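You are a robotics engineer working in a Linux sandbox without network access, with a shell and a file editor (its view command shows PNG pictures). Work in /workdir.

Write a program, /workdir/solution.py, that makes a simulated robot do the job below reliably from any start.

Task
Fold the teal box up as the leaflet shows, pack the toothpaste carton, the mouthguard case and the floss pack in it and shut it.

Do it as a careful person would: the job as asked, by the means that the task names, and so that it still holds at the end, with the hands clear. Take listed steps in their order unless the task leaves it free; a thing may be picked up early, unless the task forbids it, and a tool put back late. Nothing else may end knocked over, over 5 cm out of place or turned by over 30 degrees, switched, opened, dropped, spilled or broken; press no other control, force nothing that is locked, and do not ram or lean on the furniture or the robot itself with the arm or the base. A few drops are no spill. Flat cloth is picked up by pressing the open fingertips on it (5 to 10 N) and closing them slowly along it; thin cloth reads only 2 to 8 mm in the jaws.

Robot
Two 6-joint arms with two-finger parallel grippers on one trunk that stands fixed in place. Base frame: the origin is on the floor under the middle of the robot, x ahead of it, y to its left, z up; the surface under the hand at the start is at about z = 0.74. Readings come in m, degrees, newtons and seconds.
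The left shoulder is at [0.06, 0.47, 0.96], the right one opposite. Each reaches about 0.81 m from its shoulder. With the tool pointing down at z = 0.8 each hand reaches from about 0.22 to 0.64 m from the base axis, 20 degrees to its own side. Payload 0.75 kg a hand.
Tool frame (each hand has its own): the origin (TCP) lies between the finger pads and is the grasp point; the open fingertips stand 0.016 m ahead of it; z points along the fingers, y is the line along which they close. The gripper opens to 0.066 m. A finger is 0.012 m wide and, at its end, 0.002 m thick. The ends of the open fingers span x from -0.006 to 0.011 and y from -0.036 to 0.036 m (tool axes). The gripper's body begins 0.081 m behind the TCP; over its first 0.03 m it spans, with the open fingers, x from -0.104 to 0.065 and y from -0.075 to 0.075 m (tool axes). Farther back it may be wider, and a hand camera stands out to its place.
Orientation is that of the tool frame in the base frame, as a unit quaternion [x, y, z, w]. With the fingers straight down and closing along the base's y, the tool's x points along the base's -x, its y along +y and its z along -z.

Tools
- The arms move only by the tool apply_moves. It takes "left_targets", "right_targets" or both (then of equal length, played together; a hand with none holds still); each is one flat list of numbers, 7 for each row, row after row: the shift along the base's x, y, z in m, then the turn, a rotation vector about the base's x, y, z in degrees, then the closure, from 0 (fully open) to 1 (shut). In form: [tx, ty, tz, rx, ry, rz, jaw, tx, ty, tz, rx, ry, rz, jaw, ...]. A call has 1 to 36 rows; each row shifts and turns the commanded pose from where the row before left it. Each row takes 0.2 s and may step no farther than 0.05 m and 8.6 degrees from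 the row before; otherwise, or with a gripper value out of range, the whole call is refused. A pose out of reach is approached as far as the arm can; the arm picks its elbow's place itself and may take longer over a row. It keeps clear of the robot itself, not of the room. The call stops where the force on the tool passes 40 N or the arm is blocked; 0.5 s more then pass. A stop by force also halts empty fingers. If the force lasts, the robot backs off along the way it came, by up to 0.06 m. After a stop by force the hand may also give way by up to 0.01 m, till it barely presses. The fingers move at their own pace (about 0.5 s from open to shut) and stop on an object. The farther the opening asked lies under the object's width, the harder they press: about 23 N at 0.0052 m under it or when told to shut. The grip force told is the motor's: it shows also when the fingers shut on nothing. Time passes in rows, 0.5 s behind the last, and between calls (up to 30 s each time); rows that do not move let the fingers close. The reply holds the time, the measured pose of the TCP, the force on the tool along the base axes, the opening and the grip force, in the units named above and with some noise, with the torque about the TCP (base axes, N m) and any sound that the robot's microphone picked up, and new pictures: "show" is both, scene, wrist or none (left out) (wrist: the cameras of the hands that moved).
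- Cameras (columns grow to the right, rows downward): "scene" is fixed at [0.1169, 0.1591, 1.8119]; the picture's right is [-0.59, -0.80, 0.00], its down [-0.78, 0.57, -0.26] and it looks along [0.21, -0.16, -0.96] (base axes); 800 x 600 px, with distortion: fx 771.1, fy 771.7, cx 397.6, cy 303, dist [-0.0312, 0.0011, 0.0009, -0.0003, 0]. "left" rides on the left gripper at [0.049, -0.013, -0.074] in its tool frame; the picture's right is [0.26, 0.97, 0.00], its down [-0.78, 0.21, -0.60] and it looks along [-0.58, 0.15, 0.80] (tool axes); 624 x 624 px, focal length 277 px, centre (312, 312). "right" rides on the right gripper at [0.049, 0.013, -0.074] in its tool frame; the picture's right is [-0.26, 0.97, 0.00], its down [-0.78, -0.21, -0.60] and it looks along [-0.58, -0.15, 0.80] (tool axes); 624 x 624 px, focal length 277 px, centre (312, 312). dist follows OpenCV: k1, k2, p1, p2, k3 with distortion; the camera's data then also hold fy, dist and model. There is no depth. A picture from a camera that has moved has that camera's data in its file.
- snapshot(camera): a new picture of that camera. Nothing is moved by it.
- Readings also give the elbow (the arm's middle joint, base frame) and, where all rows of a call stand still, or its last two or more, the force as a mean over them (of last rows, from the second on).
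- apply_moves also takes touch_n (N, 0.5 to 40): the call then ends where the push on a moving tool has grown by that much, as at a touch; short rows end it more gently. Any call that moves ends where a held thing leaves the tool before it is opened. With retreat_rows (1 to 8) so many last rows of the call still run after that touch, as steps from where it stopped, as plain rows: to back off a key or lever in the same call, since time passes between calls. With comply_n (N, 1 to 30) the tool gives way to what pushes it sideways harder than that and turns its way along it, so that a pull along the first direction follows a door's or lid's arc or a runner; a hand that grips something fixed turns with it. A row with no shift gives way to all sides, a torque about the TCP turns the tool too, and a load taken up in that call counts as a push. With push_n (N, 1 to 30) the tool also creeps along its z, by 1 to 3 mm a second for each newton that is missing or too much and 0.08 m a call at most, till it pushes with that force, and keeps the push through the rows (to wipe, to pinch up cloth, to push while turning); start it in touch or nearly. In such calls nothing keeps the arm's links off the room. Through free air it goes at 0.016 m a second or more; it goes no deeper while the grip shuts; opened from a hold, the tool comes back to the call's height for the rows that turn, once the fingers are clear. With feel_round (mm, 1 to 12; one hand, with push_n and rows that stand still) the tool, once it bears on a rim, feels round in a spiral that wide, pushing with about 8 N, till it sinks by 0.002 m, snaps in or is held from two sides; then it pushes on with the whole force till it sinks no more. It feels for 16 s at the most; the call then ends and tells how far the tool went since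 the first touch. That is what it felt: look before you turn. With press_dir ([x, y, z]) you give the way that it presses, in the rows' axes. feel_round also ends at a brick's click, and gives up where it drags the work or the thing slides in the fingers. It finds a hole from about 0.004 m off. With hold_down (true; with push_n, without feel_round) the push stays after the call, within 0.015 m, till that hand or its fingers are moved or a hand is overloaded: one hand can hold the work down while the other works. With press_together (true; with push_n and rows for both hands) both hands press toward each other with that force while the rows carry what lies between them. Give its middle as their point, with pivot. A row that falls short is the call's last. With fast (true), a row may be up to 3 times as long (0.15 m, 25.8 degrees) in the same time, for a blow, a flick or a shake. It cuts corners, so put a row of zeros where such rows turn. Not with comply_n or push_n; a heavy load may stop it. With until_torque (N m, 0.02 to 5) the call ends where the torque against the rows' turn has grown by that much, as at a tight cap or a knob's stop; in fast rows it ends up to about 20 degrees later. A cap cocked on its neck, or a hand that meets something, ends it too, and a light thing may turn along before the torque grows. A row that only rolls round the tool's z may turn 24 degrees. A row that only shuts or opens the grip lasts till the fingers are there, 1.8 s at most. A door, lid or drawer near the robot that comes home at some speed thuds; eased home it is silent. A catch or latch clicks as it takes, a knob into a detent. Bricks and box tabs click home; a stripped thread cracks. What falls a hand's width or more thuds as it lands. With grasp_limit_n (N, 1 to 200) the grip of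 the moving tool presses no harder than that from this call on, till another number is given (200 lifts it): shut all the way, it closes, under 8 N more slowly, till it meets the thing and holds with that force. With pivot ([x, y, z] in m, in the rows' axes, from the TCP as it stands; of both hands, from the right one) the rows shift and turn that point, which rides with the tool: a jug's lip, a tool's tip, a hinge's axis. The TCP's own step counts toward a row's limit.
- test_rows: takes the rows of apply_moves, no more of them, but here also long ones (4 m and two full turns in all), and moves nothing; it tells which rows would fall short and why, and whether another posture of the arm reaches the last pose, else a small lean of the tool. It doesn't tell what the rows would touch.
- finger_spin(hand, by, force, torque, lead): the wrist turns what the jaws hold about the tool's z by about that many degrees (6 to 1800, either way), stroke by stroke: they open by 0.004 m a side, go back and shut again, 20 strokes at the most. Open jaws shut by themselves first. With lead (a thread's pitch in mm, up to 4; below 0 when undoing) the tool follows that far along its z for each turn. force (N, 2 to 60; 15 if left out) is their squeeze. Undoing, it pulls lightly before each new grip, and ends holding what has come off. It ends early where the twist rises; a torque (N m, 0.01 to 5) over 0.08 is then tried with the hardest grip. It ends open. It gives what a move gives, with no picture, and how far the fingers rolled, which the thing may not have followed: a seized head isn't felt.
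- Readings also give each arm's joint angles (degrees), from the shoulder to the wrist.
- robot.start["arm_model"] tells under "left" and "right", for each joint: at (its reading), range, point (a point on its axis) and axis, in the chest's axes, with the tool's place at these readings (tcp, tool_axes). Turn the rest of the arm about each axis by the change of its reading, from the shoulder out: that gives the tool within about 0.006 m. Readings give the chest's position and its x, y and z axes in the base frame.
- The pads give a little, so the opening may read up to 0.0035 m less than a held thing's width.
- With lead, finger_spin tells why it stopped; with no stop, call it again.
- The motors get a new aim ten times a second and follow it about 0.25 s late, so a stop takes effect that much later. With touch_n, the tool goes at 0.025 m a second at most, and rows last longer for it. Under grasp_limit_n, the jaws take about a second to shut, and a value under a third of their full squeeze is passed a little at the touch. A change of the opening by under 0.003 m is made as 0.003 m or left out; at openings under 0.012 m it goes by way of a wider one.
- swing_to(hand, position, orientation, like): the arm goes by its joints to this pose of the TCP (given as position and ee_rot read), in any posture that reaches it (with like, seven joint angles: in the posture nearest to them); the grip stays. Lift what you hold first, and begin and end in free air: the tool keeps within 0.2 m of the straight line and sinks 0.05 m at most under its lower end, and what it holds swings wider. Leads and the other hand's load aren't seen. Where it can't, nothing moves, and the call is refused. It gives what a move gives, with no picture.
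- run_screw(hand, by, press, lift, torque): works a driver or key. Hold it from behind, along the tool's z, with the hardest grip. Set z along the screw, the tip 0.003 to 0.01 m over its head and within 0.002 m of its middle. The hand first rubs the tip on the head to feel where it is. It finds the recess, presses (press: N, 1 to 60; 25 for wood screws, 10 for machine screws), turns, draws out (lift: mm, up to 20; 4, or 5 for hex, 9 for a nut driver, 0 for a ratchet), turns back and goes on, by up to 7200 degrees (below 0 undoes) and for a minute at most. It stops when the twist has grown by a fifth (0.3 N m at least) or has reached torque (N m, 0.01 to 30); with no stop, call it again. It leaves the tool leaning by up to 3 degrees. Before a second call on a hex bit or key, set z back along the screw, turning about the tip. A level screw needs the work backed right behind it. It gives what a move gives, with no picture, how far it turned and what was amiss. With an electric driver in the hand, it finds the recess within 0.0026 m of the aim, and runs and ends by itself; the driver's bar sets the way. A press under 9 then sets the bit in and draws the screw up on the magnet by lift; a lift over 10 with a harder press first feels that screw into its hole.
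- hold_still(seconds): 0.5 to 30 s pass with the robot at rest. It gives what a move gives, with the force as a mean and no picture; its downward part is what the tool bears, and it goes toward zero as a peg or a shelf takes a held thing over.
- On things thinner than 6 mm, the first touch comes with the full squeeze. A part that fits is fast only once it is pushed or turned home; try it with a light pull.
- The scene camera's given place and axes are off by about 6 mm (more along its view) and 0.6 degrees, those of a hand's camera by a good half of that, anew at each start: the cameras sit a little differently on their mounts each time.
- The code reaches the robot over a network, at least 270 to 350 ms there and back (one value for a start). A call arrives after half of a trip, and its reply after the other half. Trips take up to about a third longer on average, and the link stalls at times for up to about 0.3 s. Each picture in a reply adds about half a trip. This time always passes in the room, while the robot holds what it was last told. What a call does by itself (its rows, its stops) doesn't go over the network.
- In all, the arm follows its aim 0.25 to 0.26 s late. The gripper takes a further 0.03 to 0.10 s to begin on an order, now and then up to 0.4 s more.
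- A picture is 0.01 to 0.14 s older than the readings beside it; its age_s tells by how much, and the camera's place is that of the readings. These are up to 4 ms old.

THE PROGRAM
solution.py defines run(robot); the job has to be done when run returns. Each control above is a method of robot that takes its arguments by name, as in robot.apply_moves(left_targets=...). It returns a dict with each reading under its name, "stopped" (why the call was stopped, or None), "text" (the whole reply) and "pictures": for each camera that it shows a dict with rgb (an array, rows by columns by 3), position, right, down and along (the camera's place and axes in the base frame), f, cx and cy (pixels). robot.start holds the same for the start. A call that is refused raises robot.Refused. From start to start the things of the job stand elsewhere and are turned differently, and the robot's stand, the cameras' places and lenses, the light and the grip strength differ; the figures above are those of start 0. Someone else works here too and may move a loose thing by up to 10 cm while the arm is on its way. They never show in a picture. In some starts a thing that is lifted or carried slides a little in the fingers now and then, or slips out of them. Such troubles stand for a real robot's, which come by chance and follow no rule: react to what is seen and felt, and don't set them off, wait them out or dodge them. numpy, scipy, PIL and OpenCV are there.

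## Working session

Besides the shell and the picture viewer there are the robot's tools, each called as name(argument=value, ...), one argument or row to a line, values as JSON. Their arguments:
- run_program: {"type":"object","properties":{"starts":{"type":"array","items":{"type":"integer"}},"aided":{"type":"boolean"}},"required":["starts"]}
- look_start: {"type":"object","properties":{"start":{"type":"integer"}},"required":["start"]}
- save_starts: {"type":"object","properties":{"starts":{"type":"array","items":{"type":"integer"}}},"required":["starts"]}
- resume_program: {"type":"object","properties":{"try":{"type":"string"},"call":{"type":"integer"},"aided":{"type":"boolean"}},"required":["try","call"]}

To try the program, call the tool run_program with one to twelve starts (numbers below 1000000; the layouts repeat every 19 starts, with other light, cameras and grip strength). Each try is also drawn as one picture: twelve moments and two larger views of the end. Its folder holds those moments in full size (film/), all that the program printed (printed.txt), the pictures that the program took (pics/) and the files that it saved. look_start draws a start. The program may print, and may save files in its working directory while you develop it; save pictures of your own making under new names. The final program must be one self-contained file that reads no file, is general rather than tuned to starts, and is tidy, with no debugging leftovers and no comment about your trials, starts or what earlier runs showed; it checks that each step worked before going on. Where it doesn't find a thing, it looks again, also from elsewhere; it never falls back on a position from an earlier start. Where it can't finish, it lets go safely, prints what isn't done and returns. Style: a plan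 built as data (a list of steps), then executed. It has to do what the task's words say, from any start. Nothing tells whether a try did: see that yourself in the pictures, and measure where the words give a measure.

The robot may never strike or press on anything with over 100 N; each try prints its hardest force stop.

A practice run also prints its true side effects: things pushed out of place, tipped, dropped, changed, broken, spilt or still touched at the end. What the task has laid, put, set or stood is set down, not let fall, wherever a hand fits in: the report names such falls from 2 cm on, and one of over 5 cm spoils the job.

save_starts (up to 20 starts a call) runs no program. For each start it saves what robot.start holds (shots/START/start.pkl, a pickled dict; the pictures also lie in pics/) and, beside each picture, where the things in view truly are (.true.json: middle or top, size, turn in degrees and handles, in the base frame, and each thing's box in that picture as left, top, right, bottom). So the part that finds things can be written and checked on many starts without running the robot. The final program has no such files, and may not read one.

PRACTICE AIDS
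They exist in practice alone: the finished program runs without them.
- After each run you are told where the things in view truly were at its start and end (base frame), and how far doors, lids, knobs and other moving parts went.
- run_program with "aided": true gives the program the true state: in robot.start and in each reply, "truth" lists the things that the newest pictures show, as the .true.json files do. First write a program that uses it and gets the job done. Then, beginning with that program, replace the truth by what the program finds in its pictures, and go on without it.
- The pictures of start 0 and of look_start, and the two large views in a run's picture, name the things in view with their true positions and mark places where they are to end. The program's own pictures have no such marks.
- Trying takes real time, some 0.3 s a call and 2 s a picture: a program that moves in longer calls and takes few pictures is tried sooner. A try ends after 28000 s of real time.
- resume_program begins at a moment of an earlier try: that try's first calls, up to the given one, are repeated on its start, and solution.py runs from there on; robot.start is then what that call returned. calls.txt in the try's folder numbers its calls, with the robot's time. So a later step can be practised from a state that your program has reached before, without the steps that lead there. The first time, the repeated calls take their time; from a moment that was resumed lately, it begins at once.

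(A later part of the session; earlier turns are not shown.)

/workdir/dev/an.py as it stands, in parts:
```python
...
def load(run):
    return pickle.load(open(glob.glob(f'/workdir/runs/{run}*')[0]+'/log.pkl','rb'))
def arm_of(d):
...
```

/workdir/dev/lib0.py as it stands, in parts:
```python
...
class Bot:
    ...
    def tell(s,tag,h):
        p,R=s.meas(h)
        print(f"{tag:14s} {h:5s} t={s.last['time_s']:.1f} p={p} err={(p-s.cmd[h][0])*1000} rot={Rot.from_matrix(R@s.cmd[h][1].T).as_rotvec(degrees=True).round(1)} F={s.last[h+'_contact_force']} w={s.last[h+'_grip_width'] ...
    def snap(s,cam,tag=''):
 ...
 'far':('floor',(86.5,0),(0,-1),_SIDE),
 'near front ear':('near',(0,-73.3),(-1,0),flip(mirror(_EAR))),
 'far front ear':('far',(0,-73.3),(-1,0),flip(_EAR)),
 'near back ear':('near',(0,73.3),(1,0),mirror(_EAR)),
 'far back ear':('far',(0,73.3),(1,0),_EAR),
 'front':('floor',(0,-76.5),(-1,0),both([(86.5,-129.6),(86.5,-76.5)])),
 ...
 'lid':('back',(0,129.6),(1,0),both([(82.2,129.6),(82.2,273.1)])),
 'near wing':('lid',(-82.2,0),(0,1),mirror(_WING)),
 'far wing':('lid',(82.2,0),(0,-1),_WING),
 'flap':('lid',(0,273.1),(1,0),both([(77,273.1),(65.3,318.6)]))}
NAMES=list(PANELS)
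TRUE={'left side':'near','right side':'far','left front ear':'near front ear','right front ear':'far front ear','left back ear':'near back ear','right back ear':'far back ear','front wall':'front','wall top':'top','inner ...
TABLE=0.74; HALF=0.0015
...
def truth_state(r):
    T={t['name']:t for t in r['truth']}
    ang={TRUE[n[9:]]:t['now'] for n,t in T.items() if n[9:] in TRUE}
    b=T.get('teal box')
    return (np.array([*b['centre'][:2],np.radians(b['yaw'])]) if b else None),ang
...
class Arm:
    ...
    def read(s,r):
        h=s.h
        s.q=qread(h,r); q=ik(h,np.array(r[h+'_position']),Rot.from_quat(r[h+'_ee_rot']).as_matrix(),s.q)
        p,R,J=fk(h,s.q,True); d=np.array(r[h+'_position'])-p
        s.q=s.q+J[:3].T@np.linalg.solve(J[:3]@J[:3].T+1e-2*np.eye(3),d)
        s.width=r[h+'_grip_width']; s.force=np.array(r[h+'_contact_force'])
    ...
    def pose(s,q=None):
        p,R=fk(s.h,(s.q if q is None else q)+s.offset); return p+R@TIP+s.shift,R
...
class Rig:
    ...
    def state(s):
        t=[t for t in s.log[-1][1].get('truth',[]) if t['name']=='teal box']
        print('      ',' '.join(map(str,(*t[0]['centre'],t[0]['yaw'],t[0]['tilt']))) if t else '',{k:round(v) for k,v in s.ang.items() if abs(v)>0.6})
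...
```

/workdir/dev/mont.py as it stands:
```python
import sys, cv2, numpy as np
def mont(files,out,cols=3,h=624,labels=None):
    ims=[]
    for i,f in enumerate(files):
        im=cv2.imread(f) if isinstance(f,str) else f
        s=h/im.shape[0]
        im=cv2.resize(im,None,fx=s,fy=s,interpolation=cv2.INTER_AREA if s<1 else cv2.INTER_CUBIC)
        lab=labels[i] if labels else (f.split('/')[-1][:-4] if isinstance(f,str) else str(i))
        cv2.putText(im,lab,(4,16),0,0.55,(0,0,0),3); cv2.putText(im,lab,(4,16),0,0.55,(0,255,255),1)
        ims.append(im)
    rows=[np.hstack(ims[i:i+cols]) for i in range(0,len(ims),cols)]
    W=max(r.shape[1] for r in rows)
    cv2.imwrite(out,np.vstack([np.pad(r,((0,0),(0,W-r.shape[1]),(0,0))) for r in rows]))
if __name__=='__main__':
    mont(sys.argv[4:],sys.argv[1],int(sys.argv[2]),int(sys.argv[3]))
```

View /workdir/v/a.png

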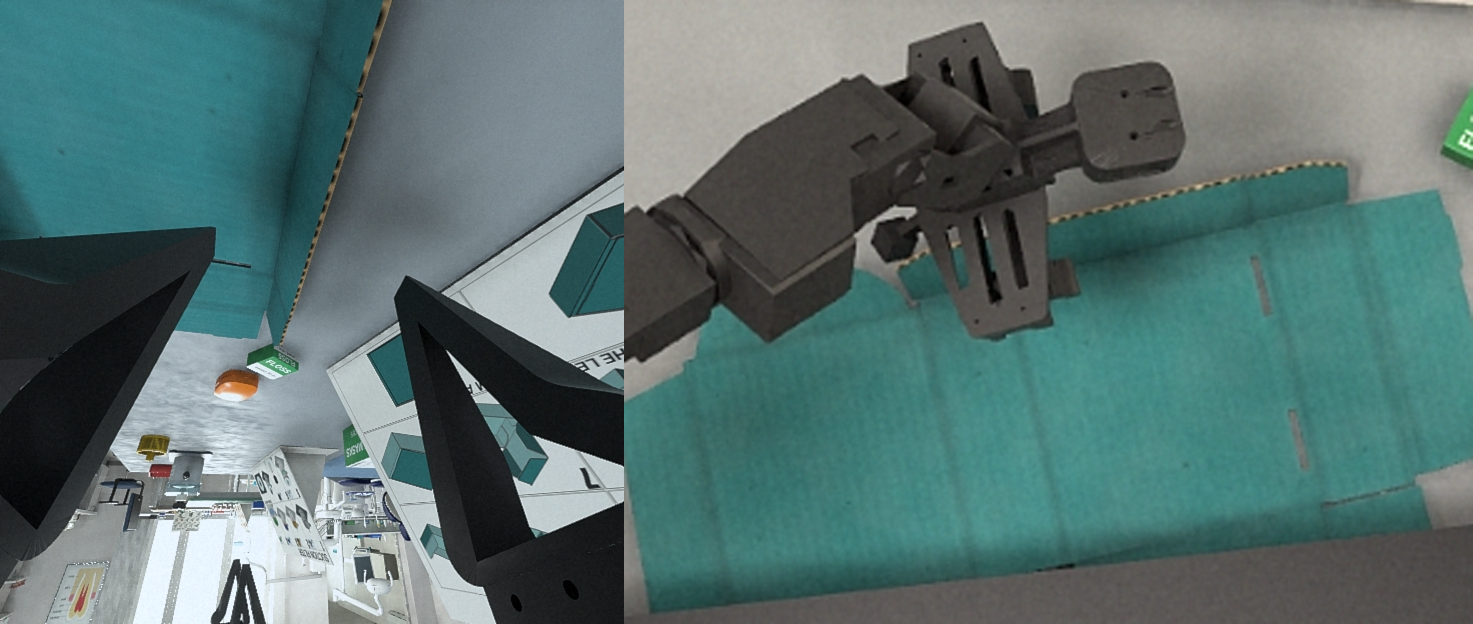

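```bash
mkdir -p /workdir/src; cd /workdir/src
cat > a_head.py <<'E'
"""Fold the teal mailer box, pack the three things in it and shut it.

The box is tracked as a chain of hinged panels in the pictures of all three cameras. The same
filter learns how far each hand truly is from where its motors say it is.

Box axes (mm): X points away from the robot, Y toward the lid, Z up from the table.
"""
from dataclasses import dataclass, field

import cv2
import numpy as np
from scipy.ndimage import map_coordinates
from scipy.spatial.transform import Rotation

TABLE = 0.74
HANDS = ("left", "right")
EX, EY, EZ = np.eye(3)


class Trouble(Exception):
    """A step did not work out."""


# ---------------------------------------------------------------- geometry

def unit(v):
    v = np.asarray(v, float)
    return v / np.maximum(np.linalg.norm(v, axis=-1, keepdims=True), 1e-12)


def sin(degrees):
    return np.sin(np.radians(degrees))


def cos(degrees):
    return np.cos(np.radians(degrees))


def wrap(degrees):
    return (degrees + 180) % 360 - 180


def turn(vector):
    """Rotation matrix of a rotation vector in degrees."""
    return Rotation.from_rotvec(np.asarray(vector, float), degrees=True).as_matrix()


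def turn_between(start, end):
    return Rotation.from_matrix(end @ start.T).as_rotvec(degrees=True)


def axes(z, y):
    """Tool orientation with the fingers along z, closing along y."""
    z = unit(z)
    y = unit(np.asarray(y, float) - z * (z @ y))
    return np.column_stack([np.cross(y, z), y, z])


def placed(rotation, position):
    frame = np.eye(4)
    frame[:3, :3], frame[:3, 3] = rotation, position
    return frame


def apply(frame, points):
    return np.asarray(points, float) @ frame[:3, :3].T + frame[:3, 3]


def nudged(frame, change):
    """The frame shifted by change[:3] (m) and turned about its origin by change[3:] (degrees)."""
    return placed(turn(change[3:]) @ frame[:3, :3], frame[:3, 3] + change[:3])


# ---------------------------------------------------------------- the arms

SHOULDER = {"left": np.array([0.06, 0.47, 0.96]), "right": np.array([0.06, -0.47, 0.96])}
JOINT_SIGN = {"left": np.array([-1, 1, 1, -1, 1, -1]), "right": np.ones(6)}
UPPER_ARM, FOREARM, WRIST_TO_TCP = np.array([0.05955, 0, 0.3]), 0.3, 0.2
JOINT_LOW = np.array([-172, -60, 35, -170, -100, -170])
JOINT_HIGH = np.array([172, 68, 174, 170, 120, 170])
FINGERTIP = np.array([0.0039, 0, 0.016])
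OPEN = 66.0
MOUNT = {"left": placed(turn([-31.16, -23.97, 72.43]), [0.0488, -0.0127, -0.0743]),
         "right": placed(turn([-25.67, -33.36, 100.80]), [0.0488, 0.0127, -0.0743])}


def forward(hand, q):
    """The tool's frame, and each joint's axis and a point on it."""
    base = turn(EZ * q[0])
    upper = base @ turn(EY * q[1])
    fore = upper @ turn(EY * q[2])
    rolled = fore @ turn(EZ * q[3])
    tool = rolled @ turn(EY * q[4]) @ turn(EZ * q[5])
    elbow = SHOULDER[hand] + upper @ UPPER_ARM
    wrist = elbow + fore[:, 2] * FOREARM
    joint_axes = np.array([EZ, base[:, 1], base[:, 1], fore[:, 2], rolled[:, 1], tool[:, 2]])
    points = np.array([SHOULDER[hand], SHOULDER[hand], elbow, wrist, wrist, wrist])
    return placed(tool, wrist + tool[:, 2] * WRIST_TO_TCP), joint_axes, points


def inverse(hand, tool, near):
    """The joint angles for a tool frame that lie nearest to the given ones."""
    reach = tool[:3, 3] - tool[:3, 2] * WRIST_TO_TCP - SHOULDER[hand]
    length, crank = np.linalg.norm(UPPER_ARM), np.arctan2(UPPER_ARM[0], UPPER_ARM[2])
    bend = np.arccos(np.clip((reach @ reach - length ** 2 - FOREARM ** 2) / (2 * length * FOREARM), -1, 1))
    lift = (np.arctan2(np.hypot(*reach[:2]), reach[2])
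            - np.arctan2(FOREARM * np.sin(bend), length + FOREARM * np.cos(bend)))
    arm = np.degrees([np.arctan2(reach[1], reach[0]), lift - crank, bend + crank])
    rest = (turn(EZ * arm[0]) @ turn(EY * (arm[1] + arm[2]))).T @ tool[:3, :3]
    options = []
    for s in (1, -1):
        wrist = np.degrees([np.arctan2(s * rest[1, 2], s * rest[0, 2]),
                            s * np.arccos(np.clip(rest[2, 2], -1, 1)),
                            np.arctan2(s * rest[2, 1], -s * rest[2, 0])])
        options.append(np.r_[arm, near[3:] + wrap(wrist - near[3:])])
    return min(options, key=lambda q: np.abs(q - near).sum())


def gravity_torques(hand, q):
    tool, joint_axes, points = forward(hand, q)
    shoulder, elbow, wrist = points[[0, 2, 3]]
    masses = [(0.8, 0.3 * shoulder + 0.7 * elbow, 1), (0.75, (elbow + wrist) / 2, 2),
              (0.85, wrist + tool[:3, :3] @ [-0.015, 0, 0.09], 5)]
    return sum(9.81 * mass * np.cross(centre - points, joint_axes)[:, 2] * (np.arange(6) <= last)
               for mass, centre, last in masses)

E
cat > b_box.py <<'E'

# ---------------------------------------------------------------- the box

def mirrored(outline, sx=-1, sy=1):
    points = [(sx * x, sy * y) for x, y in outline]
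    return points if sx * sy > 0 else points[::-1]


def symmetric(right_half):
    return right_half + mirrored(right_half)


HALF_CARD = 1.5
SIDE = [(86.5, -73.3), (139.5, -73.3), (139.5, 73.3), (86.5, 73.3)]
EAR = [(88.6, 73.3), (137.6, 73.3), (137.6, 112.4), (127.8, 132.4), (89.6, 132.4)]
WING = [(82.2, 134.7), (89.8, 137.1), (99.6, 142.5), (108.9, 153), (118.3, 167.4), (127.4, 185.2),
        (127.4, 249.2), (82.2, 266.1)]

# name: parent, a point on the crease, the crease's axis, the outline in the flat blank (anticlockwise)
PANELS = {
    "floor": (None, (0, 0), (0, 0), symmetric([(86.5, -76.5), (86.5, 76.5)])),
    "near side": ("floor", (-86.5, 0), (0, 1), mirrored(SIDE)),
    "far side": ("floor", (86.5, 0), (0, -1), SIDE),
    "near front ear": ("near side", (0, -73.3), (-1, 0), mirrored(EAR, -1, -1)),
    "far front ear": ("far side", (0, -73.3), (-1, 0), mirrored(EAR, 1, -1)),
    "near back ear": ("near side", (0, 73.3), (1, 0), mirrored(EAR)),
    "far back ear": ("far side", (0, 73.3), (1, 0), EAR),
    "front wall": ("floor", (0, -76.5), (-1, 0), symmetric([(86.5, -129.6), (86.5, -76.5)])),
    "wall top": ("front wall", (0, -129.6), (-1, 0), symmetric([(83.5, -136.4), (83.5, -129.6)])),
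    "inner wall": ("wall top", (0, -136.4), (-1, 0), symmetric([(81, -186.7), (83.5, -136.4)])),
    "back wall": ("floor", (0, 76.5), (1, 0), symmetric([(86.5, 76.5), (86.5, 129.6)])),
    "lid": ("back wall", (0, 129.6), (1, 0), symmetric([(82.2, 129.6), (82.2, 273.1)])),
    "near wing": ("lid", (-82.2, 0), (0, 1), mirrored(WING)),
    "far wing": ("lid", (82.2, 0), (0, -1), WING),
    "flap": ("lid", (0, 273.1), (1, 0), symmetric([(77, 273.1), (65.3, 318.6)])),
}
NAMES = list(PANELS)
PARENT = [NAMES.index(PANELS[name][0] or name) for name in NAMES]
CREASE_POINT = np.array([(*PANELS[name][1], 0) for name in NAMES]) / 1000
CREASE_AXIS = np.array([(*PANELS[name][2], 0) for name in NAMES], float)


def panel_frames(pose, angles):
    """Each panel's frame for a pose (x, y, yaw) and the crease angles in the order of NAMES[1:]."""
    frames = [placed(turn(EZ * pose[2]), [pose[0], pose[1], TABLE + HALF_CARD / 1000])]
    for i, rotation in enumerate(turn(CREASE_AXIS[1:] * np.asarray(angles)[:, None]), 1):
        frames.append(frames[PARENT[i]] @ placed(rotation, CREASE_POINT[i] - rotation @ CREASE_POINT[i]))
    return np.array(frames)


def survey_panels():
    """The panels as bounding planes, as points along their rims, and which creases carry them."""
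    planes, cut, rims = [], [], []
    carried = np.eye(len(NAMES), dtype=bool)
    for i, name in enumerate(NAMES):
        carried[i] |= carried[PARENT[i]]
        creases = [k for k in range(1, len(NAMES)) if i in (k, PARENT[k])]
        corners = np.array([(x, y, 0) for x, y in PANELS[name][3]]) / 1000
        bounds = [(*EZ, HALF_CARD / 1000, False), (*-EZ, HALF_CARD / 1000, False)]
        for a, b in zip(corners, np.roll(corners, -1, 0)):
            along = unit(b - a)
            out = np.cross(along, EZ)
            folded = any(np.abs(np.cross([a, b] - CREASE_POINT[k], CREASE_AXIS[k])).max() < 1e-4 for k in creases)
            bounds.append((*out, out @ a, not folded))
            count = int(max(1, np.linalg.norm(b - a) // 0.004))
            for point in a + np.outer((np.arange(count) + 0.5) / count, b - a):
                on_tab = point[1] < -0.186 and 0.028 < abs(point[0]) < 0.066
                rims += [(i, *(point + side * EZ * HALF_CARD / 1000), *along) for side in (1, -1) if not on_tab]
        bounds = np.array(bounds + bounds[:1] * (10 - len(bounds)))
        planes.append(bounds[:, :4])
        cut.append(bounds[:, 4] > 0)
    rims = np.array(rims)
    return np.array(planes), np.array(cut), rims[:, 0].astype(int), rims[:, 1:4], rims[:, 4:], carried


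PLANES, CUT_EDGE, RIM_PANEL, RIM_POINT, RIM_ALONG, CARRIED_BY = survey_panels()


def cast_rays(frames, eye, targets):
    """Where rays from the eye first meet the card (1 is at the target), and whether it is teal there."""
    normals = np.einsum("pij,pkj->kpi", frames[:, :3, :3], PLANES[..., :3])
    gaps = PLANES[..., 3].T + np.einsum("kpi,pi->kp", normals, frames[:, :3, 3] - eye)
    rates = (normals @ (targets - eye).T).astype(np.float32)
    rates[rates == 0] = 1e-9
    crossings = gaps[..., None].astype(np.float32) / rates
    entries = np.where(rates < 0, crossings, 0)
    entry, leave = entries.max(0), np.where(rates > 0, crossings, np.inf).min(0)
    entry[entry >= leave] = np.inf
    panel, ray = entry.argmin(0), np.arange(len(targets))
    face = entries[:, panel, ray].argmax(0)
    return entry[panel, ray], np.isfinite(entry[panel, ray]) & ~CUT_EDGE[panel, face]

E
cat > c_track.py <<'E'

# ---------------------------------------------------------------- seeing

class Picture:
    def __init__(self, camera, data):
        self.camera, self.data, self.rgb = camera, data, data["rgb"]
        self.focal = np.array([data["f"], data.get("fy", data["f"])])
        self.centre = np.array([data["cx"], data["cy"]]) - 0.5
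        given = np.column_stack([data["right"], data["down"], data["along"]])
        self.frame = placed(Rotation.from_matrix(given).as_matrix(), data["position"])
        smooth = cv2.GaussianBlur(self.rgb.astype(np.float32), (0, 0), 0.7)
        r, g, b = np.moveaxis(smooth, 2, 0)
        self.brightness = smooth.max(2)
        self.chroma = (g + b) / 2 - r
        strength = (np.minimum(g, b) - r) / (g + r + 20)
        self.teal = (np.clip((strength - 0.08) / 0.1, 0, 1) * (b < 1.3 * g) * (g < 1.5 * b)).astype(np.float32)
        dark = ((self.brightness < 62) & (self.teal < 0.5)).astype(np.uint8)
        dark = cv2.dilate(cv2.morphologyEx(dark, cv2.MORPH_OPEN, np.ones((7, 7))), np.ones((7, 7)))
        self.clear = 1 - dark.astype(np.float32)

    def project(self, frame, points):
        local = (points - frame[:3, 3]) @ frame[:3, :3]
        x, y = np.moveaxis(local[..., :2] / np.maximum(local[..., 2:], 1e-3), -1, 0)
        k1, k2, p1, p2, k3 = self.data.get("dist", np.zeros(5))
        r = np.minimum(x * x + y * y, 2)
        gain = 1 + r * (k1 + r * (k2 + r * k3))
        bent = [x * gain + 2 * p1 * x * y + p2 * (r + 2 * x * x), y * gain + p1 * (r + 2 * y * y) + 2 * p2 * x * y]
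        return np.stack(bent, -1) * self.focal + self.centre


def sample(image, pixels, order=1):
    return map_coordinates(image, np.moveaxis(pixels[..., ::-1], -1, 0), order=order)


def profiles(pixels, normals, span):
    """Offsets up to span, and the pixels along each normal in half steps, 3 px farther both ways."""
    steps = np.arange(-span - 3, span + 3.01, 0.5)
    return steps[6:-6], pixels[:, None] + normals[:, None] * steps[:, None]


def best_offsets(offsets, strength):
    """Where each row of edge strengths peaks, to a fraction of a pixel, and how high."""
    row = np.arange(len(strength))
    peak = np.argmax(strength * np.exp(-0.5 * (offsets / offsets[-1]) ** 2), 1)
    before, at, after = (strength[row, np.clip(peak + k, 0, len(offsets) - 1)] for k in (-1, 0, 1))
    return offsets[peak] + 0.5 * np.clip((before - after) / (2 * (before - 2 * at + after) - 1e-6), -0.5, 0.5), at


def fit_mount(picture, width):
    """The hand camera's frame in the tool, found from the outline of the fingers."""
    points, along = [], []
    for s in (1, -1):
        for back in np.arange(2, 30, 1.5):
            points += [[8.72 + 0.207 * back, s * (width / 2 + 2.5 + 0.414 * back), 16 - back],
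                       [-0.96 - 0.35 * back, s * (width / 2 + 0.094 * back), 16 - back]]
            along += [[0.207 * s, 0.414, -s], [0.35 * s, -0.094, s]]
        for x in np.linspace(0.5, 7.3, 10):
            points.append([x, s * width / 2, 16])
            along.append([s, 0, 0])
    points, along = np.array(points) / 1000, np.array(along)
    prior, change = np.repeat([0.003, 0.3], 3), np.zeros(6)

    def seen(at, change):
        return picture.project(nudged(MOUNT[picture.camera], change), at)

    for span in (24, 16, 10, 5, 3):
        pixels = seen(points, change)
        normals = unit(seen(points + along * 1e-4, change) - pixels)[:, ::-1] * [1, -1]
        offsets, line = profiles(pixels, normals, span)
        grey = sample(picture.brightness, line)
        found, strength = best_offsets(offsets, np.where(grey[:, :-12] < 70, grey[:, 8:-4] - grey[:, 4:-8], 0))
        edges = pixels + normals * found[:, None]
        for _ in range(4):
            miss = np.sum((seen(points, change) - edges) * normals, 1)
            slope = np.column_stack([np.sum((seen(points, change + step) - edges) * normals, 1) - miss
                                     for step in np.diag(prior) / 100]) * 100
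            weight = (strength > 15) / (1 + (5 * miss / span) ** 2)
            change -= prior * np.linalg.solve(slope.T @ (slope * weight[:, None]) + np.eye(6),
                                              slope.T @ (weight * miss) + change / prior)
    return nudged(MOUNT[picture.camera], change), np.mean((strength > 15) & (np.abs(miss) < 0.7))


POSE, ANGLES, SCENE = slice(0, 3), slice(3, 17), slice(35, 41)
JOINTS = {"left": slice(17, 23), "right": slice(26, 32)}
SHIFT = {"left": slice(23, 26), "right": slice(32, 35)}
JOINT_DOUBT = np.array([1.0, 1.5, 1.5, 2.0, 2.0, 2.0])


class Tracker:
    """A Kalman filter over the box's pose and creases and the errors of both arms and the scene camera."""

    def __init__(self):
        arm = [*JOINT_DOUBT, 0.003, 0.003, 0.003]
        self.x = np.zeros(41)
        self.cov = np.diag(np.r_[0.02, 0.02, 5, np.full(14, 0.5), arm, arm, np.repeat([0.006, 0.6], 3)] ** 2)
        self.joints, self.mount = {}, dict(MOUNT)
        self.random = np.random.default_rng(0)

    def angle(self, name):
        return self.x[2 + NAMES.index(name)]

    def doubt(self, name):
        i = 2 + NAMES.index(name)
        return np.sqrt(self.cov[i, i])

    def expect(self, name, angle, doubt):
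        i = 2 + NAMES.index(name)
        self.cov[i], self.cov[:, i] = 0, 0
        self.x[i], self.cov[i, i] = angle, doubt ** 2

    def may_have_slid(self, millimetres):
        self.cov[POSE, POSE] += np.diag([millimetres / 1000, millimetres / 1000, millimetres / 3]) ** 2

    def arm_moved(self, hand, joints):
        travel = np.abs(joints - self.joints.get(hand, joints))
        self.cov[JOINTS[hand], JOINTS[hand]] += np.diag(0.005 * travel)
        self.cov[SHIFT[hand], SHIFT[hand]] += np.eye(3) * 1e-8 * travel.sum()
        self.joints[hand] = joints

    def frames(self, x=None):
        x = self.x if x is None else x
        return panel_frames(x[POSE], x[ANGLES])

    def tool(self, hand, joints=None, x=None):
        """The tool's true frame at these joint readings."""
        x = self.x if x is None else x
        tool = forward(hand, (self.joints[hand] if joints is None else joints) + x[JOINTS[hand]])[0]
        return placed(tool[:3, :3], tool[:3, 3] + x[SHIFT[hand]])

    def camera(self, picture, x=None):
        x = self.x if x is None else x
        if picture.camera == "scene":
            return nudged(picture.frame, x[SCENE])
        return self.tool(picture.camera, x=x) @ self.mount[picture.camera]

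    def hidden(self, picture, eye, points):
        """Which points the robot's own arms or base plate hide."""
        rays = points - eye
        hidden = (picture.camera == "scene") & (eye[0] + rays[:, 0] * (0.84 - eye[2]) / rays[:, 2] < 0.185)
        for hand in set(HANDS) - {picture.camera}:
            links = forward(hand, self.joints[hand] + self.x[JOINTS[hand]])[2][[0, 2, 3]]
            balls = [(c, 0.055) for a, b in zip(links, links[1:]) for c in np.linspace(a, b, 8)]
            balls += [(apply(self.tool(hand), c), radius) for c, radius in (
                ((0, 0, -0.14), 0.06), ((-0.095, 0, -0.115), 0.05), ((0.045, 0, -0.09), 0.04),
                ((0, 0.045, -0.09), 0.045), ((0, -0.045, -0.09), 0.045), ((0, 0, -0.035), 0.03))]
            for centre, radius in balls:
                nearest = np.clip(rays @ (centre - eye) / np.sum(rays * rays, 1), 0, 1)
                hidden |= np.linalg.norm(eye + rays * nearest[:, None] - centre, axis=1) < radius
        return hidden

    def edges(self, picture, x, probe=1.5, ignore=()):
        """The rim points at which teal should end: panel, point, pixel, outward normal and m per pixel."""
        frames, camera = self.frames(x), self.camera(picture, x)
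        eye = camera[:3, 3]
        points = np.einsum("nij,nj->ni", frames[RIM_PANEL, :3, :3], RIM_POINT) + frames[RIM_PANEL, :3, 3]
        along = np.einsum("nij,nj->ni", frames[RIM_PANEL, :3, :3], RIM_ALONG)
        pixels, depth = picture.project(camera, points), (points - eye) @ camera[:3, 2]
        keep = np.flatnonzero((depth > 0.02) & (sample(picture.clear, pixels) > 0.5) & ~np.isin(RIM_PANEL, ignore))
        keep = keep[~self.hidden(picture, eye, points[keep])]
        keep = keep[cast_rays(frames, eye, points[keep])[0] > 1 - 0.0005 / depth[keep]]
        points, pixels, along = points[keep], pixels[keep], along[keep]
        tangents = picture.project(camera, points + along * 1e-4) - pixels
        normals = unit(tangents)[:, ::-1] * [1, -1]
        across = unit(np.cross(along, points - eye))
        rate = np.sum((picture.project(camera, points + across * 1e-4) - pixels) * normals, 1) / 1e-4
        across /= np.where(np.abs(rate) < 1, 1, rate)[:, None]
        ahead, behind = (cast_rays(frames, eye, points + s * probe * across)[1] for s in (1, -1))
        use, out = ahead != behind, np.where(behind, 1, -1)[:, None]
        return RIM_PANEL[keep][use], points[use], pixels[use], (normals * out)[use], (across * out)[use]

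    def slopes(self, picture, x, panels, points, across):
        """How many pixels each edge point moves outward for a change of each state."""
        frames, pull = self.frames(x), across / np.sum(across * across, 1, keepdims=True)

        def about(axis, pivot):
            return np.radians(np.sum(pull * np.cross(axis, points - pivot), 1))

        slopes = np.zeros((len(points), 41))
        slopes[:, POSE] = np.column_stack([pull[:, :2], about(EZ, frames[0, :3, 3])])
        for i in range(1, len(NAMES)):
            slopes[:, 2 + i] = CARRIED_BY[panels, i] * about(frames[i, :3, :3] @ CREASE_AXIS[i],
                                                            apply(frames[i], CREASE_POINT[i]))
        hand = picture.camera
        if hand == "scene":
            eye = self.camera(picture, x)[:3, 3]
            slopes[:, SCENE] = -np.column_stack([pull, *(about(axis, eye) for axis in np.eye(3))])
        else:
            _, joint_axes, pivots = forward(hand, self.joints[hand] + x[JOINTS[hand]])
            slopes[:, JOINTS[hand]] = -np.column_stack(list(map(about, joint_axes, pivots + x[SHIFT[hand]])))
            slopes[:, SHIFT[hand]] = -pull
        return slopes

    @staticmethod
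    def find_edges(picture, pixels, normals, span):
        """How far outward of each pixel the teal ends, and whether it does so within span."""
        offsets, line = profiles(pixels, normals, span)
        chroma, teal, clear = (sample(image, line) for image in (picture.chroma, picture.teal, picture.clear))
        ends = (teal[:, 2:-10] > 0.7) & (np.minimum(teal[:, 8:-4], teal[:, 10:-2]) < 0.5) & (clear[:, 8:-4] > 0.9)
        found, strength = best_offsets(offsets, (chroma[:, 4:-8] - chroma[:, 8:-4]) * ends)
        return found, strength > 6

    def align_roughly(self, picture, x, ignore):
        """A random search within the present doubt for the state that covers the teal best."""
        root = np.linalg.cholesky(self.cov + 1e-12 * np.eye(41))
        mean, spread = np.linalg.solve(root, x - self.x), np.eye(41) * 1.3
        for blur in (10, 6, 3):
            x = self.x + root @ mean
            panels, points, pixels, normals, across = (a[::2] for a in self.edges(picture, x, 4, ignore))
            if len(panels) < 10:
                break
            slopes = self.slopes(picture, x, panels, points, across) @ root
            basis = np.linalg.svd(slopes, full_matrices=False)[2][:8]
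            cover = cv2.GaussianBlur((picture.teal - 0.5) * picture.clear, (0, 0), blur / 2)
            step, doubt = np.zeros(len(basis)), basis @ spread @ basis.T
            for _ in range(4):
                trials = np.vstack([step, self.random.multivariate_normal(step, doubt, 400)])
                moved = pixels + (trials @ (slopes @ basis.T).T)[..., None] * normals
                score = (sample(cover, moved - blur * normals, 0) - sample(cover, moved + blur * normals, 0)).sum(1)
                best = trials[np.argsort(np.sum((mean + trials @ basis) ** 2, 1) - 2 * score)[:30]]
                step, doubt = best.mean(0), np.cov(best.T) + 0.15 * doubt
            mean, spread = mean + step @ basis, spread * 0.3
        return self.x + root @ mean

    def align(self, picture, x, spans, ignore=()):
        """Fit the edges; returns the state and its covariance."""
        cov = self.cov
        for span in spans:
            panels, points, pixels, normals, across = self.edges(picture, x, ignore=ignore)
            found, ok = self.find_edges(picture, pixels, normals, span)
            slopes = self.slopes(picture, x, panels, points, across)
            wanted = found + slopes @ (x - self.x)
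            for _ in range(4):
                miss = wanted - slopes @ (x - self.x)
                weight = ok / (1 + (4 * miss / span) ** 2) / (1.5 + span / 4) ** 2
                cov = np.linalg.solve(np.eye(41) + self.cov @ slopes.T @ (slopes * weight[:, None]), self.cov)
                x = self.x + cov @ slopes.T @ (weight * wanted)
        return x, (cov + cov.T) / 2

    def agreement(self, picture, x, span=2):
        """For each panel, how many of its edge points were found and how many were expected."""
        panels, _, pixels, normals, _ = self.edges(picture, x)
        ok = self.find_edges(picture, pixels, normals, span)[1]
        return np.bincount(panels, ok, len(NAMES)), np.bincount(panels, minlength=len(NAMES))

    def scan(self, picture, x, panel):
        """The angle of a crease at which the picture agrees best, or None if it doesn't tell."""
        i, doubt = 2 + panel, self.doubt(NAMES[panel])
        angles = np.arange(max(0, self.x[i] - 3 * doubt), min(130, self.x[i] + 3 * doubt), 2.5)
        scores = []
        for angle in angles:
            found, expected = self.agreement(picture, np.r_[x[:i], angle, x[i + 1:]], 3)
            scores.append(np.sum(found - 0.5 * expected) - 0.5 * ((angle - self.x[i]) / doubt) ** 2)
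        best = np.argmax(scores)
        rivals = np.array(scores)[np.abs(angles - angles[best]) > 12]
        return angles[best] if len(rivals) == 0 or scores[best] > rivals.max() + 2 else None

    def update(self, picture):
        """Take a picture in. Returns the share of the expected edges that it shows; a poor fit is dropped."""
        before = self.x.copy(), self.cov.copy()
        unsure = [i for i in range(1, len(NAMES)) if self.doubt(NAMES[i]) > 5]
        ignore = np.flatnonzero(CARRIED_BY[:, unsure].any(1))
        x = self.align_roughly(picture, self.x, ignore)
        x = self.align(picture, x, (10, 6, 3), ignore)[0]
        for panel in unsure:
            angle = self.scan(picture, x, panel)
            if angle is not None:
                x[2 + panel] = angle
                self.expect(NAMES[panel], angle, 4)
        unsure = [i for i in unsure if self.doubt(NAMES[i]) > 5]
        self.x, self.cov = self.align(picture, x, (4, 3, 2), np.flatnonzero(CARRIED_BY[:, unsure].any(1)))
        found, expected = (counts.sum() for counts in self.agreement(picture, self.x))
        share = found / max(expected, 40)
        if share < 0.55:
            self.x, self.cov = before
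        return share

E
cat > /workdir/dev/tk.py <<'E'
import sys,glob,pickle,time,copy
for f in ('a_head','b_box','c_track'): exec(open(f'/workdir/src/{f}.py').read())
np.set_printoptions(precision=4, suppress=True, linewidth=200)
TRUE={'left side':'near side','right side':'far side','left front ear':'near front ear','right front ear':'far front ear','left back ear':'near back ear','right back ear':'far back ear','front wall':'front wall','wall top':'wall top','inner wall':'inner wall','back wall':'back wall','lid':'lid','left lid wing':'near wing','right lid wing':'far wing','lid flap':'flap'}
def truth_of(things):
    T={t['name']:t for t in things}
    ang={TRUE[n[9:]]:t['now'] for n,t in T.items() if n[9:] in TRUE}
    b=T.get('teal box')
    return (np.array([*b['centre'][:2],b['yaw']]) if b else None),ang
def load(run): return pickle.load(open(glob.glob(f'/workdir/runs/{run}*')[0]+'/log.pkl','rb'))
def qof(h,r): return np.array(r[h+'_joint angles'])[[0,1,3,4,5,6]]*JOINT_SIGN[h]
def overlay(t,pic,s=1,x=None):
    x=t.x if x is None else x
    im=cv2.resize(pic.rgb[...,::-1].copy(),None,fx=s,fy=s,interpolation=cv2.INTER_CUBIC)
    panels,_,px,n,_=t.edges(pic,x); f,ok=t.find_edges(pic,px,n,2)
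    for p,o in zip(px,ok): cv2.circle(im,tuple(np.int32(((p+0.5)*s-0.5)*16)),16 if s<2 else 24,(0,255,255) if o else (0,0,255),-1,cv2.LINE_AA,4)
    return im
E
cat > /workdir/dev/t1.py <<'E'
exec(open('/workdir/dev/tk.py').read())
from mont import mont
L=load(sys.argv[1]); t=Tracker(); r0=L[0][1]
t.x[POSE]=truth_of(r0['truth'])[0]+[0.01,-0.01,2]
ims=[];labs=[]
for k,(tag,r,_) in enumerate(L):
    if 'left_position' in r:
        for h in HANDS: t.arm_moved(h,qof(h,r))
    if tag in('tilt','close','open') or tag.startswith('to'):
        t.may_have_slid(10)
    if tag in('tilt','open','close') or tag.startswith('to'): t.expect('far side',60,30)
    for cam,d in r.get('pictures',{}).items():
        pic=Picture(cam,d)
        if k==0 and cam!='scene':
            t.mount[cam],ok=fit_mount(pic,66); print(cam,(t.mount[cam]-MOUNT[cam])[:3,3]*1000,ok)
        t0=time.time(); sh=t.update(pic); p,a=truth_of(r['truth'])
        print(k,tag,cam,f'{sh:.2f} {time.time()-t0:.1f}s',((t.x[POSE]-p)*[1000,1000,1]).round(1) if p is not None else None,f"far {t.angle('far side'):.1f}±{t.doubt('far side'):.1f} true {a.get('far side')}",t.x[JOINTS['left']].round(1),(t.x[SHIFT['left']]*1000).round(1))
        ims.append(overlay(t,pic)); labs.append(f'{k} {tag}')
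sel=[int(a) for a in sys.argv[2:]]
if sel: mont([ims[i] for i in sel],'/workdir/v/a.png',3,520,[labs[i] for i in sel])
E
cd /workdir/dev; python3 t1.py 016 0 1 3 5 7 -1
```

```text
0 start scene 0.77 0.1s [ 8.  -3.2 -0.2] far 0.0±0.5 true -0.0 [0. 0. 0. 0. 0. 0.] [0. 0. 0.]
right [ 1.1569  2.4787 -1.6566] 1.0
0 start right 0.00 0.0s [ 8.  -3.2 -0.2] far 0.0±0.5 true -0.0 [0. 0. 0. 0. 0. 0.] [0. 0. 0.]
left [-1.9529  0.9533  3.8431] 0.9895833333333334
0 start left 0.73 0.1s [ 2.5  1.2 -0.1] far -0.0±0.5 true -0.0 [ 0.1  0.2 -0.3 -0.9 -0.4  0.4] [ 0.6 -0.4  0.1]
1 over left 0.75 0.1s [ 3.7  0.8 -0.2] far -0.0±0.5 true -0.0 [ 0.3 -0.2  0.3 -1.1 -0.9  0.1] [-0.2 -0.2  1.5]
2 near left 0.75 0.1s [ 2.8  1.7 -0.1] far -0.0±0.5 true -0.0 [ 0.3 -0.7  0.8 -1.  -1.   0.2] [ 0.1 -0.2  1.5]
5 tilt left 0.65 0.2s [ 5.2  1.6 -1.5] far 52.0±1.5 true 51.3 [ 0.3 -0.6  1.  -1.2 -1.   0.3] [-0.  -0.2  0.9]
6 open scene 0.60 0.7s [2.  1.2 0. ] far 60.0±30.0 true 22.5 [ 0.2 -0.6  1.  -1.2 -1.1  0.2] [-0.1 -0.2  1. ]
6 open left 0.68 0.2s [1.9 1.1 0.1] far 23.0±1.3 true 22.5 [ 0.2 -0.6  1.1 -1.2 -1.   0.2] [-0.2 -0.   0.8]
9 in left 0.67 0.1s [1.3 0.8 0.1] far 22.8±0.9 true 22.5 [ 0.3 -0.7  0.9 -1.2 -1.2  0.4] [ 0.8 -0.2  0.9]
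10 close left 0.50 0.3s [23.3  0.8  3.1] far 60.0±30.0 true 44.1 [ 0.3 -0.7  0.9 -1.2 -1.2  0.4] [ 0.8 -0.2  0.9]
11 to125 left 0.25 0.2s [ 2.3 11.8  0.1] far 60.0±30.0 true 125.0 [ 0.3 -0.7  0.9 -1.2 -1.2  0.4] [ 0.8 -0.2  0.9]
12 open left 0.80 0.3s [20.9  6.3  0.8] far 86.4±1.4 true 65.4 [ 0.4 -0.6  1.1 -1.2 -1.   0.3] [ 0.9 -0.1  0.6]
14 to125 left 0.17 0.2s [-1.1 10.3 -2.2] far 60.0±30.0 true 123.8 [ 0.4 -0.6  1.1 -1.2 -1.   0.3] [ 0.9 -0.1  0.6]
15 open left 0.82 0.3s [12.3 12.1  0.1] far 86.5±1.5 true 72.9 [ 0.4 -0.6  1.2 -1.4 -0.9  0.2] [ 0.9 -0.1  0.6]
17 to125 left 0.20 0.2s [ 8.3 13.1  1.1] far 60.0±30.0 true 122.9 [ 0.4 -0.6  1.2 -1.4 -0.9  0.2] [ 0.9 -0.1  0.6]
18 open left 0.63 0.3s [3.9 4.7 0.7] far 127.0±3.0 true 72.9 [ 0.5 -0.7  1.  -1.  -1.1  0.3] [1.2 0.  1.1]
20 to125 left 0.12 0.2s [-15.1   3.7   0.7] far 60.0±30.0 true 123.6 [ 0.5 -0.7  1.  -1.  -1.1  0.3] [1.2 0.  1.1]
21 open left 0.73 0.3s [6.  5.7 1.8] far 78.8±2.6 true 73.8 [ 0.4 -0.7  1.  -1.1 -1.   0.3] [ 1.1 -0.   1.2]
23 to125 left 0.07 0.2s [-3.   6.7  1.8] far 60.0±30.0 true 123.0 [ 0.4 -0.7  1.  -1.1 -1.   0.3] [ 1.1 -0.   1.2]
24 open left 0.38 0.2s [11.   6.7  1.8] far 60.0±30.0 true 73.8 [ 0.4 -0.7  1.  -1.1 -1.   0.3] [ 1.1 -0.   1.2]
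26 to125 left 0.12 0.2s [-2.   7.7  1.8] far 60.0±30.0 true 122.9 [ 0.4 -0.7  1.  -1.1 -1.   0.3] [ 1.1 -0.   1.2]
27 open left 0.79 0.3s [ 2.7 12.5  0. ] far 73.3±1.2 true 73.8 [ 0.5 -0.6  1.  -0.5 -1.2  0.4] [ 1.2 -0.1  0.7]
29 to125 left 0.17 0.2s [-15.3  12.5   0. ] far 60.0±30.0 true 124.1 [ 0.5 -0.6  1.  -0.5 -1.2  0.4] [ 1.2 -0.1  0.7]
30 open left 0.60 0.3s [ 6.6 13.2  2. ] far 80.3±1.5 true 74.2 [ 0.4 -0.6  1.1 -0.9 -1.   0.3] [ 1.1 -0.1  0.7]
31 up scene 0.76 0.2s [1.  1.5 0.1] far 80.0±1.3 true 74.2 [-0.3 -0.6  0.9 -1.3 -0.7  1.7] [ 1.5 -2.   1. ]
31 up left 0.59 0.1s [1.8 1.5 0. ] far 81.8±1.1 true 74.2 [-0.2 -0.6  0.2 -1.6 -0.2  0.4] [-0.4 -1.2 -2.6]
32  left 0.47 0.1s [1.8 1.5 0. ] far 81.8±1.1 true 74.2 [-0.2 -0.6  0.2 -1.6 -0.2  0.4] [-0.4 -1.2 -2.6]
33  left 0.03 0.1s [1.8 1.5 0. ] far 81.8±1.1 true 74.2 [-0.2 -0.6  0.2 -1.6 -0.2  0.4] [-0.4 -1.2 -2.6]
```

View /workdir/v/a.png

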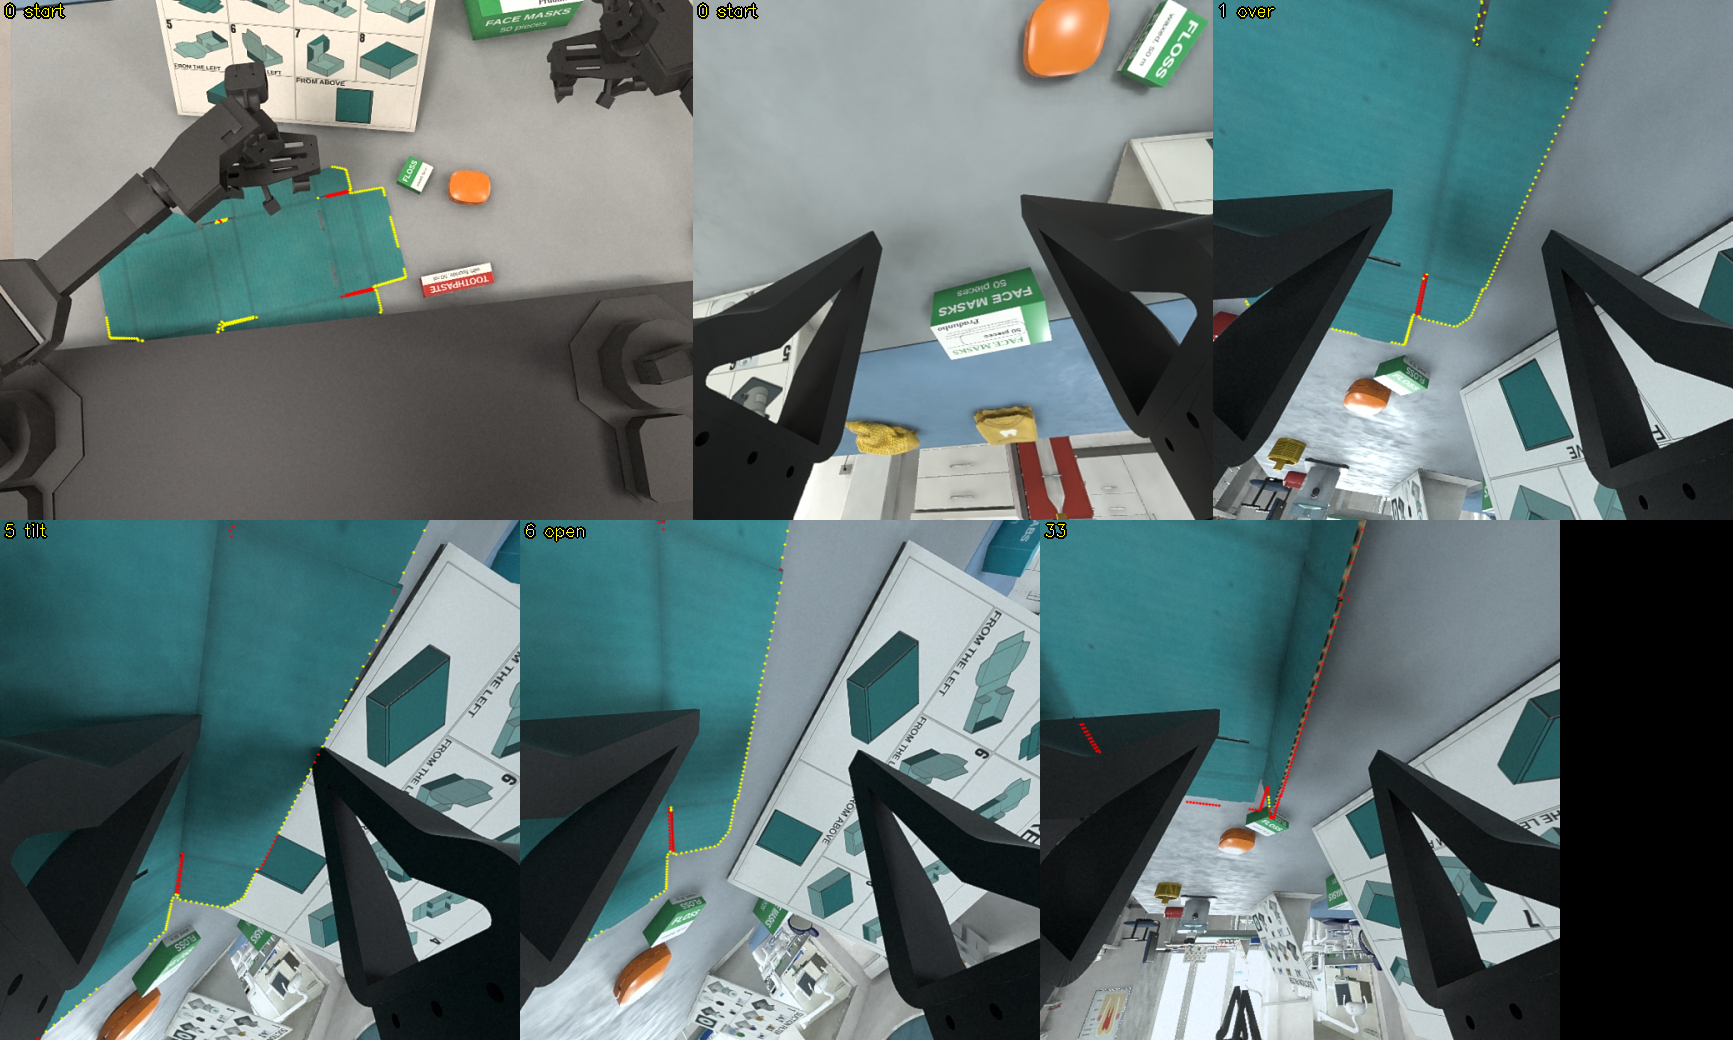

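```bash
cd /workdir; ls runs/004_start17/pics/*.png | wc -l; python3 - <<'E'
import cv2,numpy as np,glob,sys
sys.path.insert(0,'dev')
from mont import mont
fs=sorted(glob.glob('runs/004_start17/pics/*_right.png'))+sorted(glob.glob('runs/004_start17/pics/*_left.png'))
print([f[-13:] for f in fs])
mont(fs[::2][:18],'v/a.png',6,290)
E
```

```text
58
['000_right.png', '001_right.png', '039_right.png', '041_right.png', '042_right.png', '043_right.png', '045_right.png', '046_right.png', '047_right.png', '049_right.png', '050_right.png', '052_right.png', '053_right.png', '055_right.png', '056_right.png', '057_right.png', '058_right.png', '060_right.png', '061_right.png', '063_right.png', '064_right.png', '065_right.png', '067_right.png', '068_right.png', '069_right.png', '071_right.png', '072_right.png', '073_right.png', '/000_left.png', '/001_left.png', '/002_left.png', '/003_left.png', '/005_left.png', '/006_left.png', '/007_left.png', '/009_left.png', '/010_left.png', '/012_left.png', '/013_left.png', '/014_left.png', '/016_left.png', '/017_left.png', '/019_left.png', '/020_left.png', '/022_left.png', '/023_left.png', '/024_left.png', '/026_left.png', '/027_left.png', '/028_left.png', '/030_left.png', '/031_left.png', '/032_left.png', '/034_left.png', '/035_left.png', '/036_left.png']
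```

View /workdir/v/a.png

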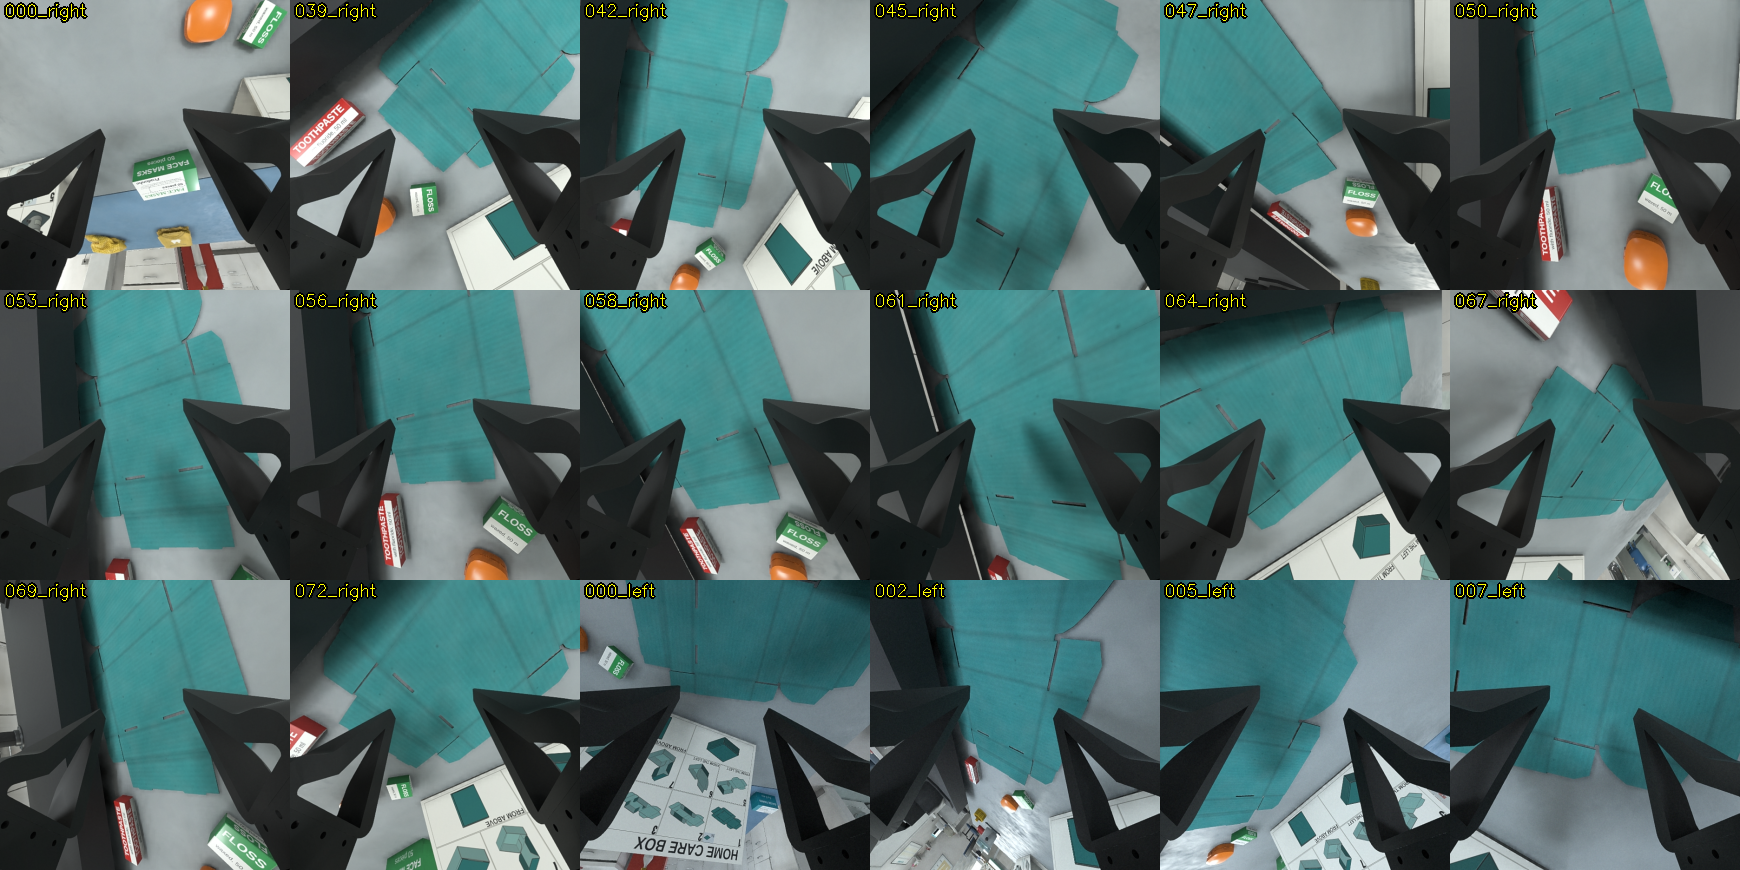

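```bash
cd /workdir; python3 - <<'E'
import re
s=open('src/c_track.py').read()
s=s.replace("""        ends = (teal[:, 2:-10] > 0.7) & (np.minimum(teal[:, 8:-4], teal[:, 10:-2]) < 0.5) & (clear[:, 8:-4] > 0.9)
""","""        faded = (teal[:, 9:-3] < 0.5) | (np.minimum(chroma[:, 7:-5], chroma[:, 9:-3]) < 0.55 * chroma[:, 2:-10])
        ends = (teal[:, 2:-10] > 0.7) & faded & (clear[:, 8:-4] > 0.9)
""")
open('src/c_track.py','w').write(s)
E
cat > dev/t2.py <<'E'
exec(open('/workdir/dev/tk.py').read())
from mont import mont
L=load('016'); t=Tracker(); r0=L[0][1]
t.mount['left'],ok=fit_mount(Picture('left',r0['pictures']['left']),66)
r=L[31][1]
t.x[POSE]=truth_of(r['truth'])[0]+[0.01,-0.01,2]
for h in HANDS: t.arm_moved(h,qof(h,r))
t.expect('far side',60,30)
ims=[]
for cam in('scene','left'):
    pic=Picture(cam,r['pictures'][cam]); print(t.update(pic),t.angle('far side'),t.doubt('far side'),t.x[ANGLES].round(1),truth_of(r['truth']))
    ims.append(overlay(t,pic,3)[450:1200,300:1500] if cam=='scene' else overlay(t,pic,2)[:750,300:900])
cv2.imwrite('/workdir/v/a.png',np.hstack(ims))
E
cd dev; python3 t2.py
```

```text
0.7643312101910829 75.46330927162732 1.364561416337303 [-0.  75.5 -0.  -0.   0.   0.  -0.   0.   0.  -0.  -0.   0.   0.  -0. ] (array([0.283, 0.029, 7.   ]), {'far side': 74.2, 'far back ear': 0.0, 'back wall': 0.0, 'far front ear': -0.0, 'front wall': 0.0, 'far wing': 0.2, 'lid': -0.0, 'wall top': -0.0, 'near side': 0.4, 'inner wall': 0.0})
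0.8220338983050848 75.07040405698964 0.9524816922600501 [-0.  75.1 -0.   0.   0.   0.  -0.1 -0.1 -0.   0.   0.   0.   0.   0. ] (array([0.283, 0.029, 7.   ]), {'far side': 74.2, 'far back ear': 0.0, 'back wall': 0.0, 'far front ear': -0.0, 'front wall': 0.0, 'far wing': 0.2, 'lid': -0.0, 'wall top': -0.0, 'near side': 0.4, 'inner wall': 0.0})
```

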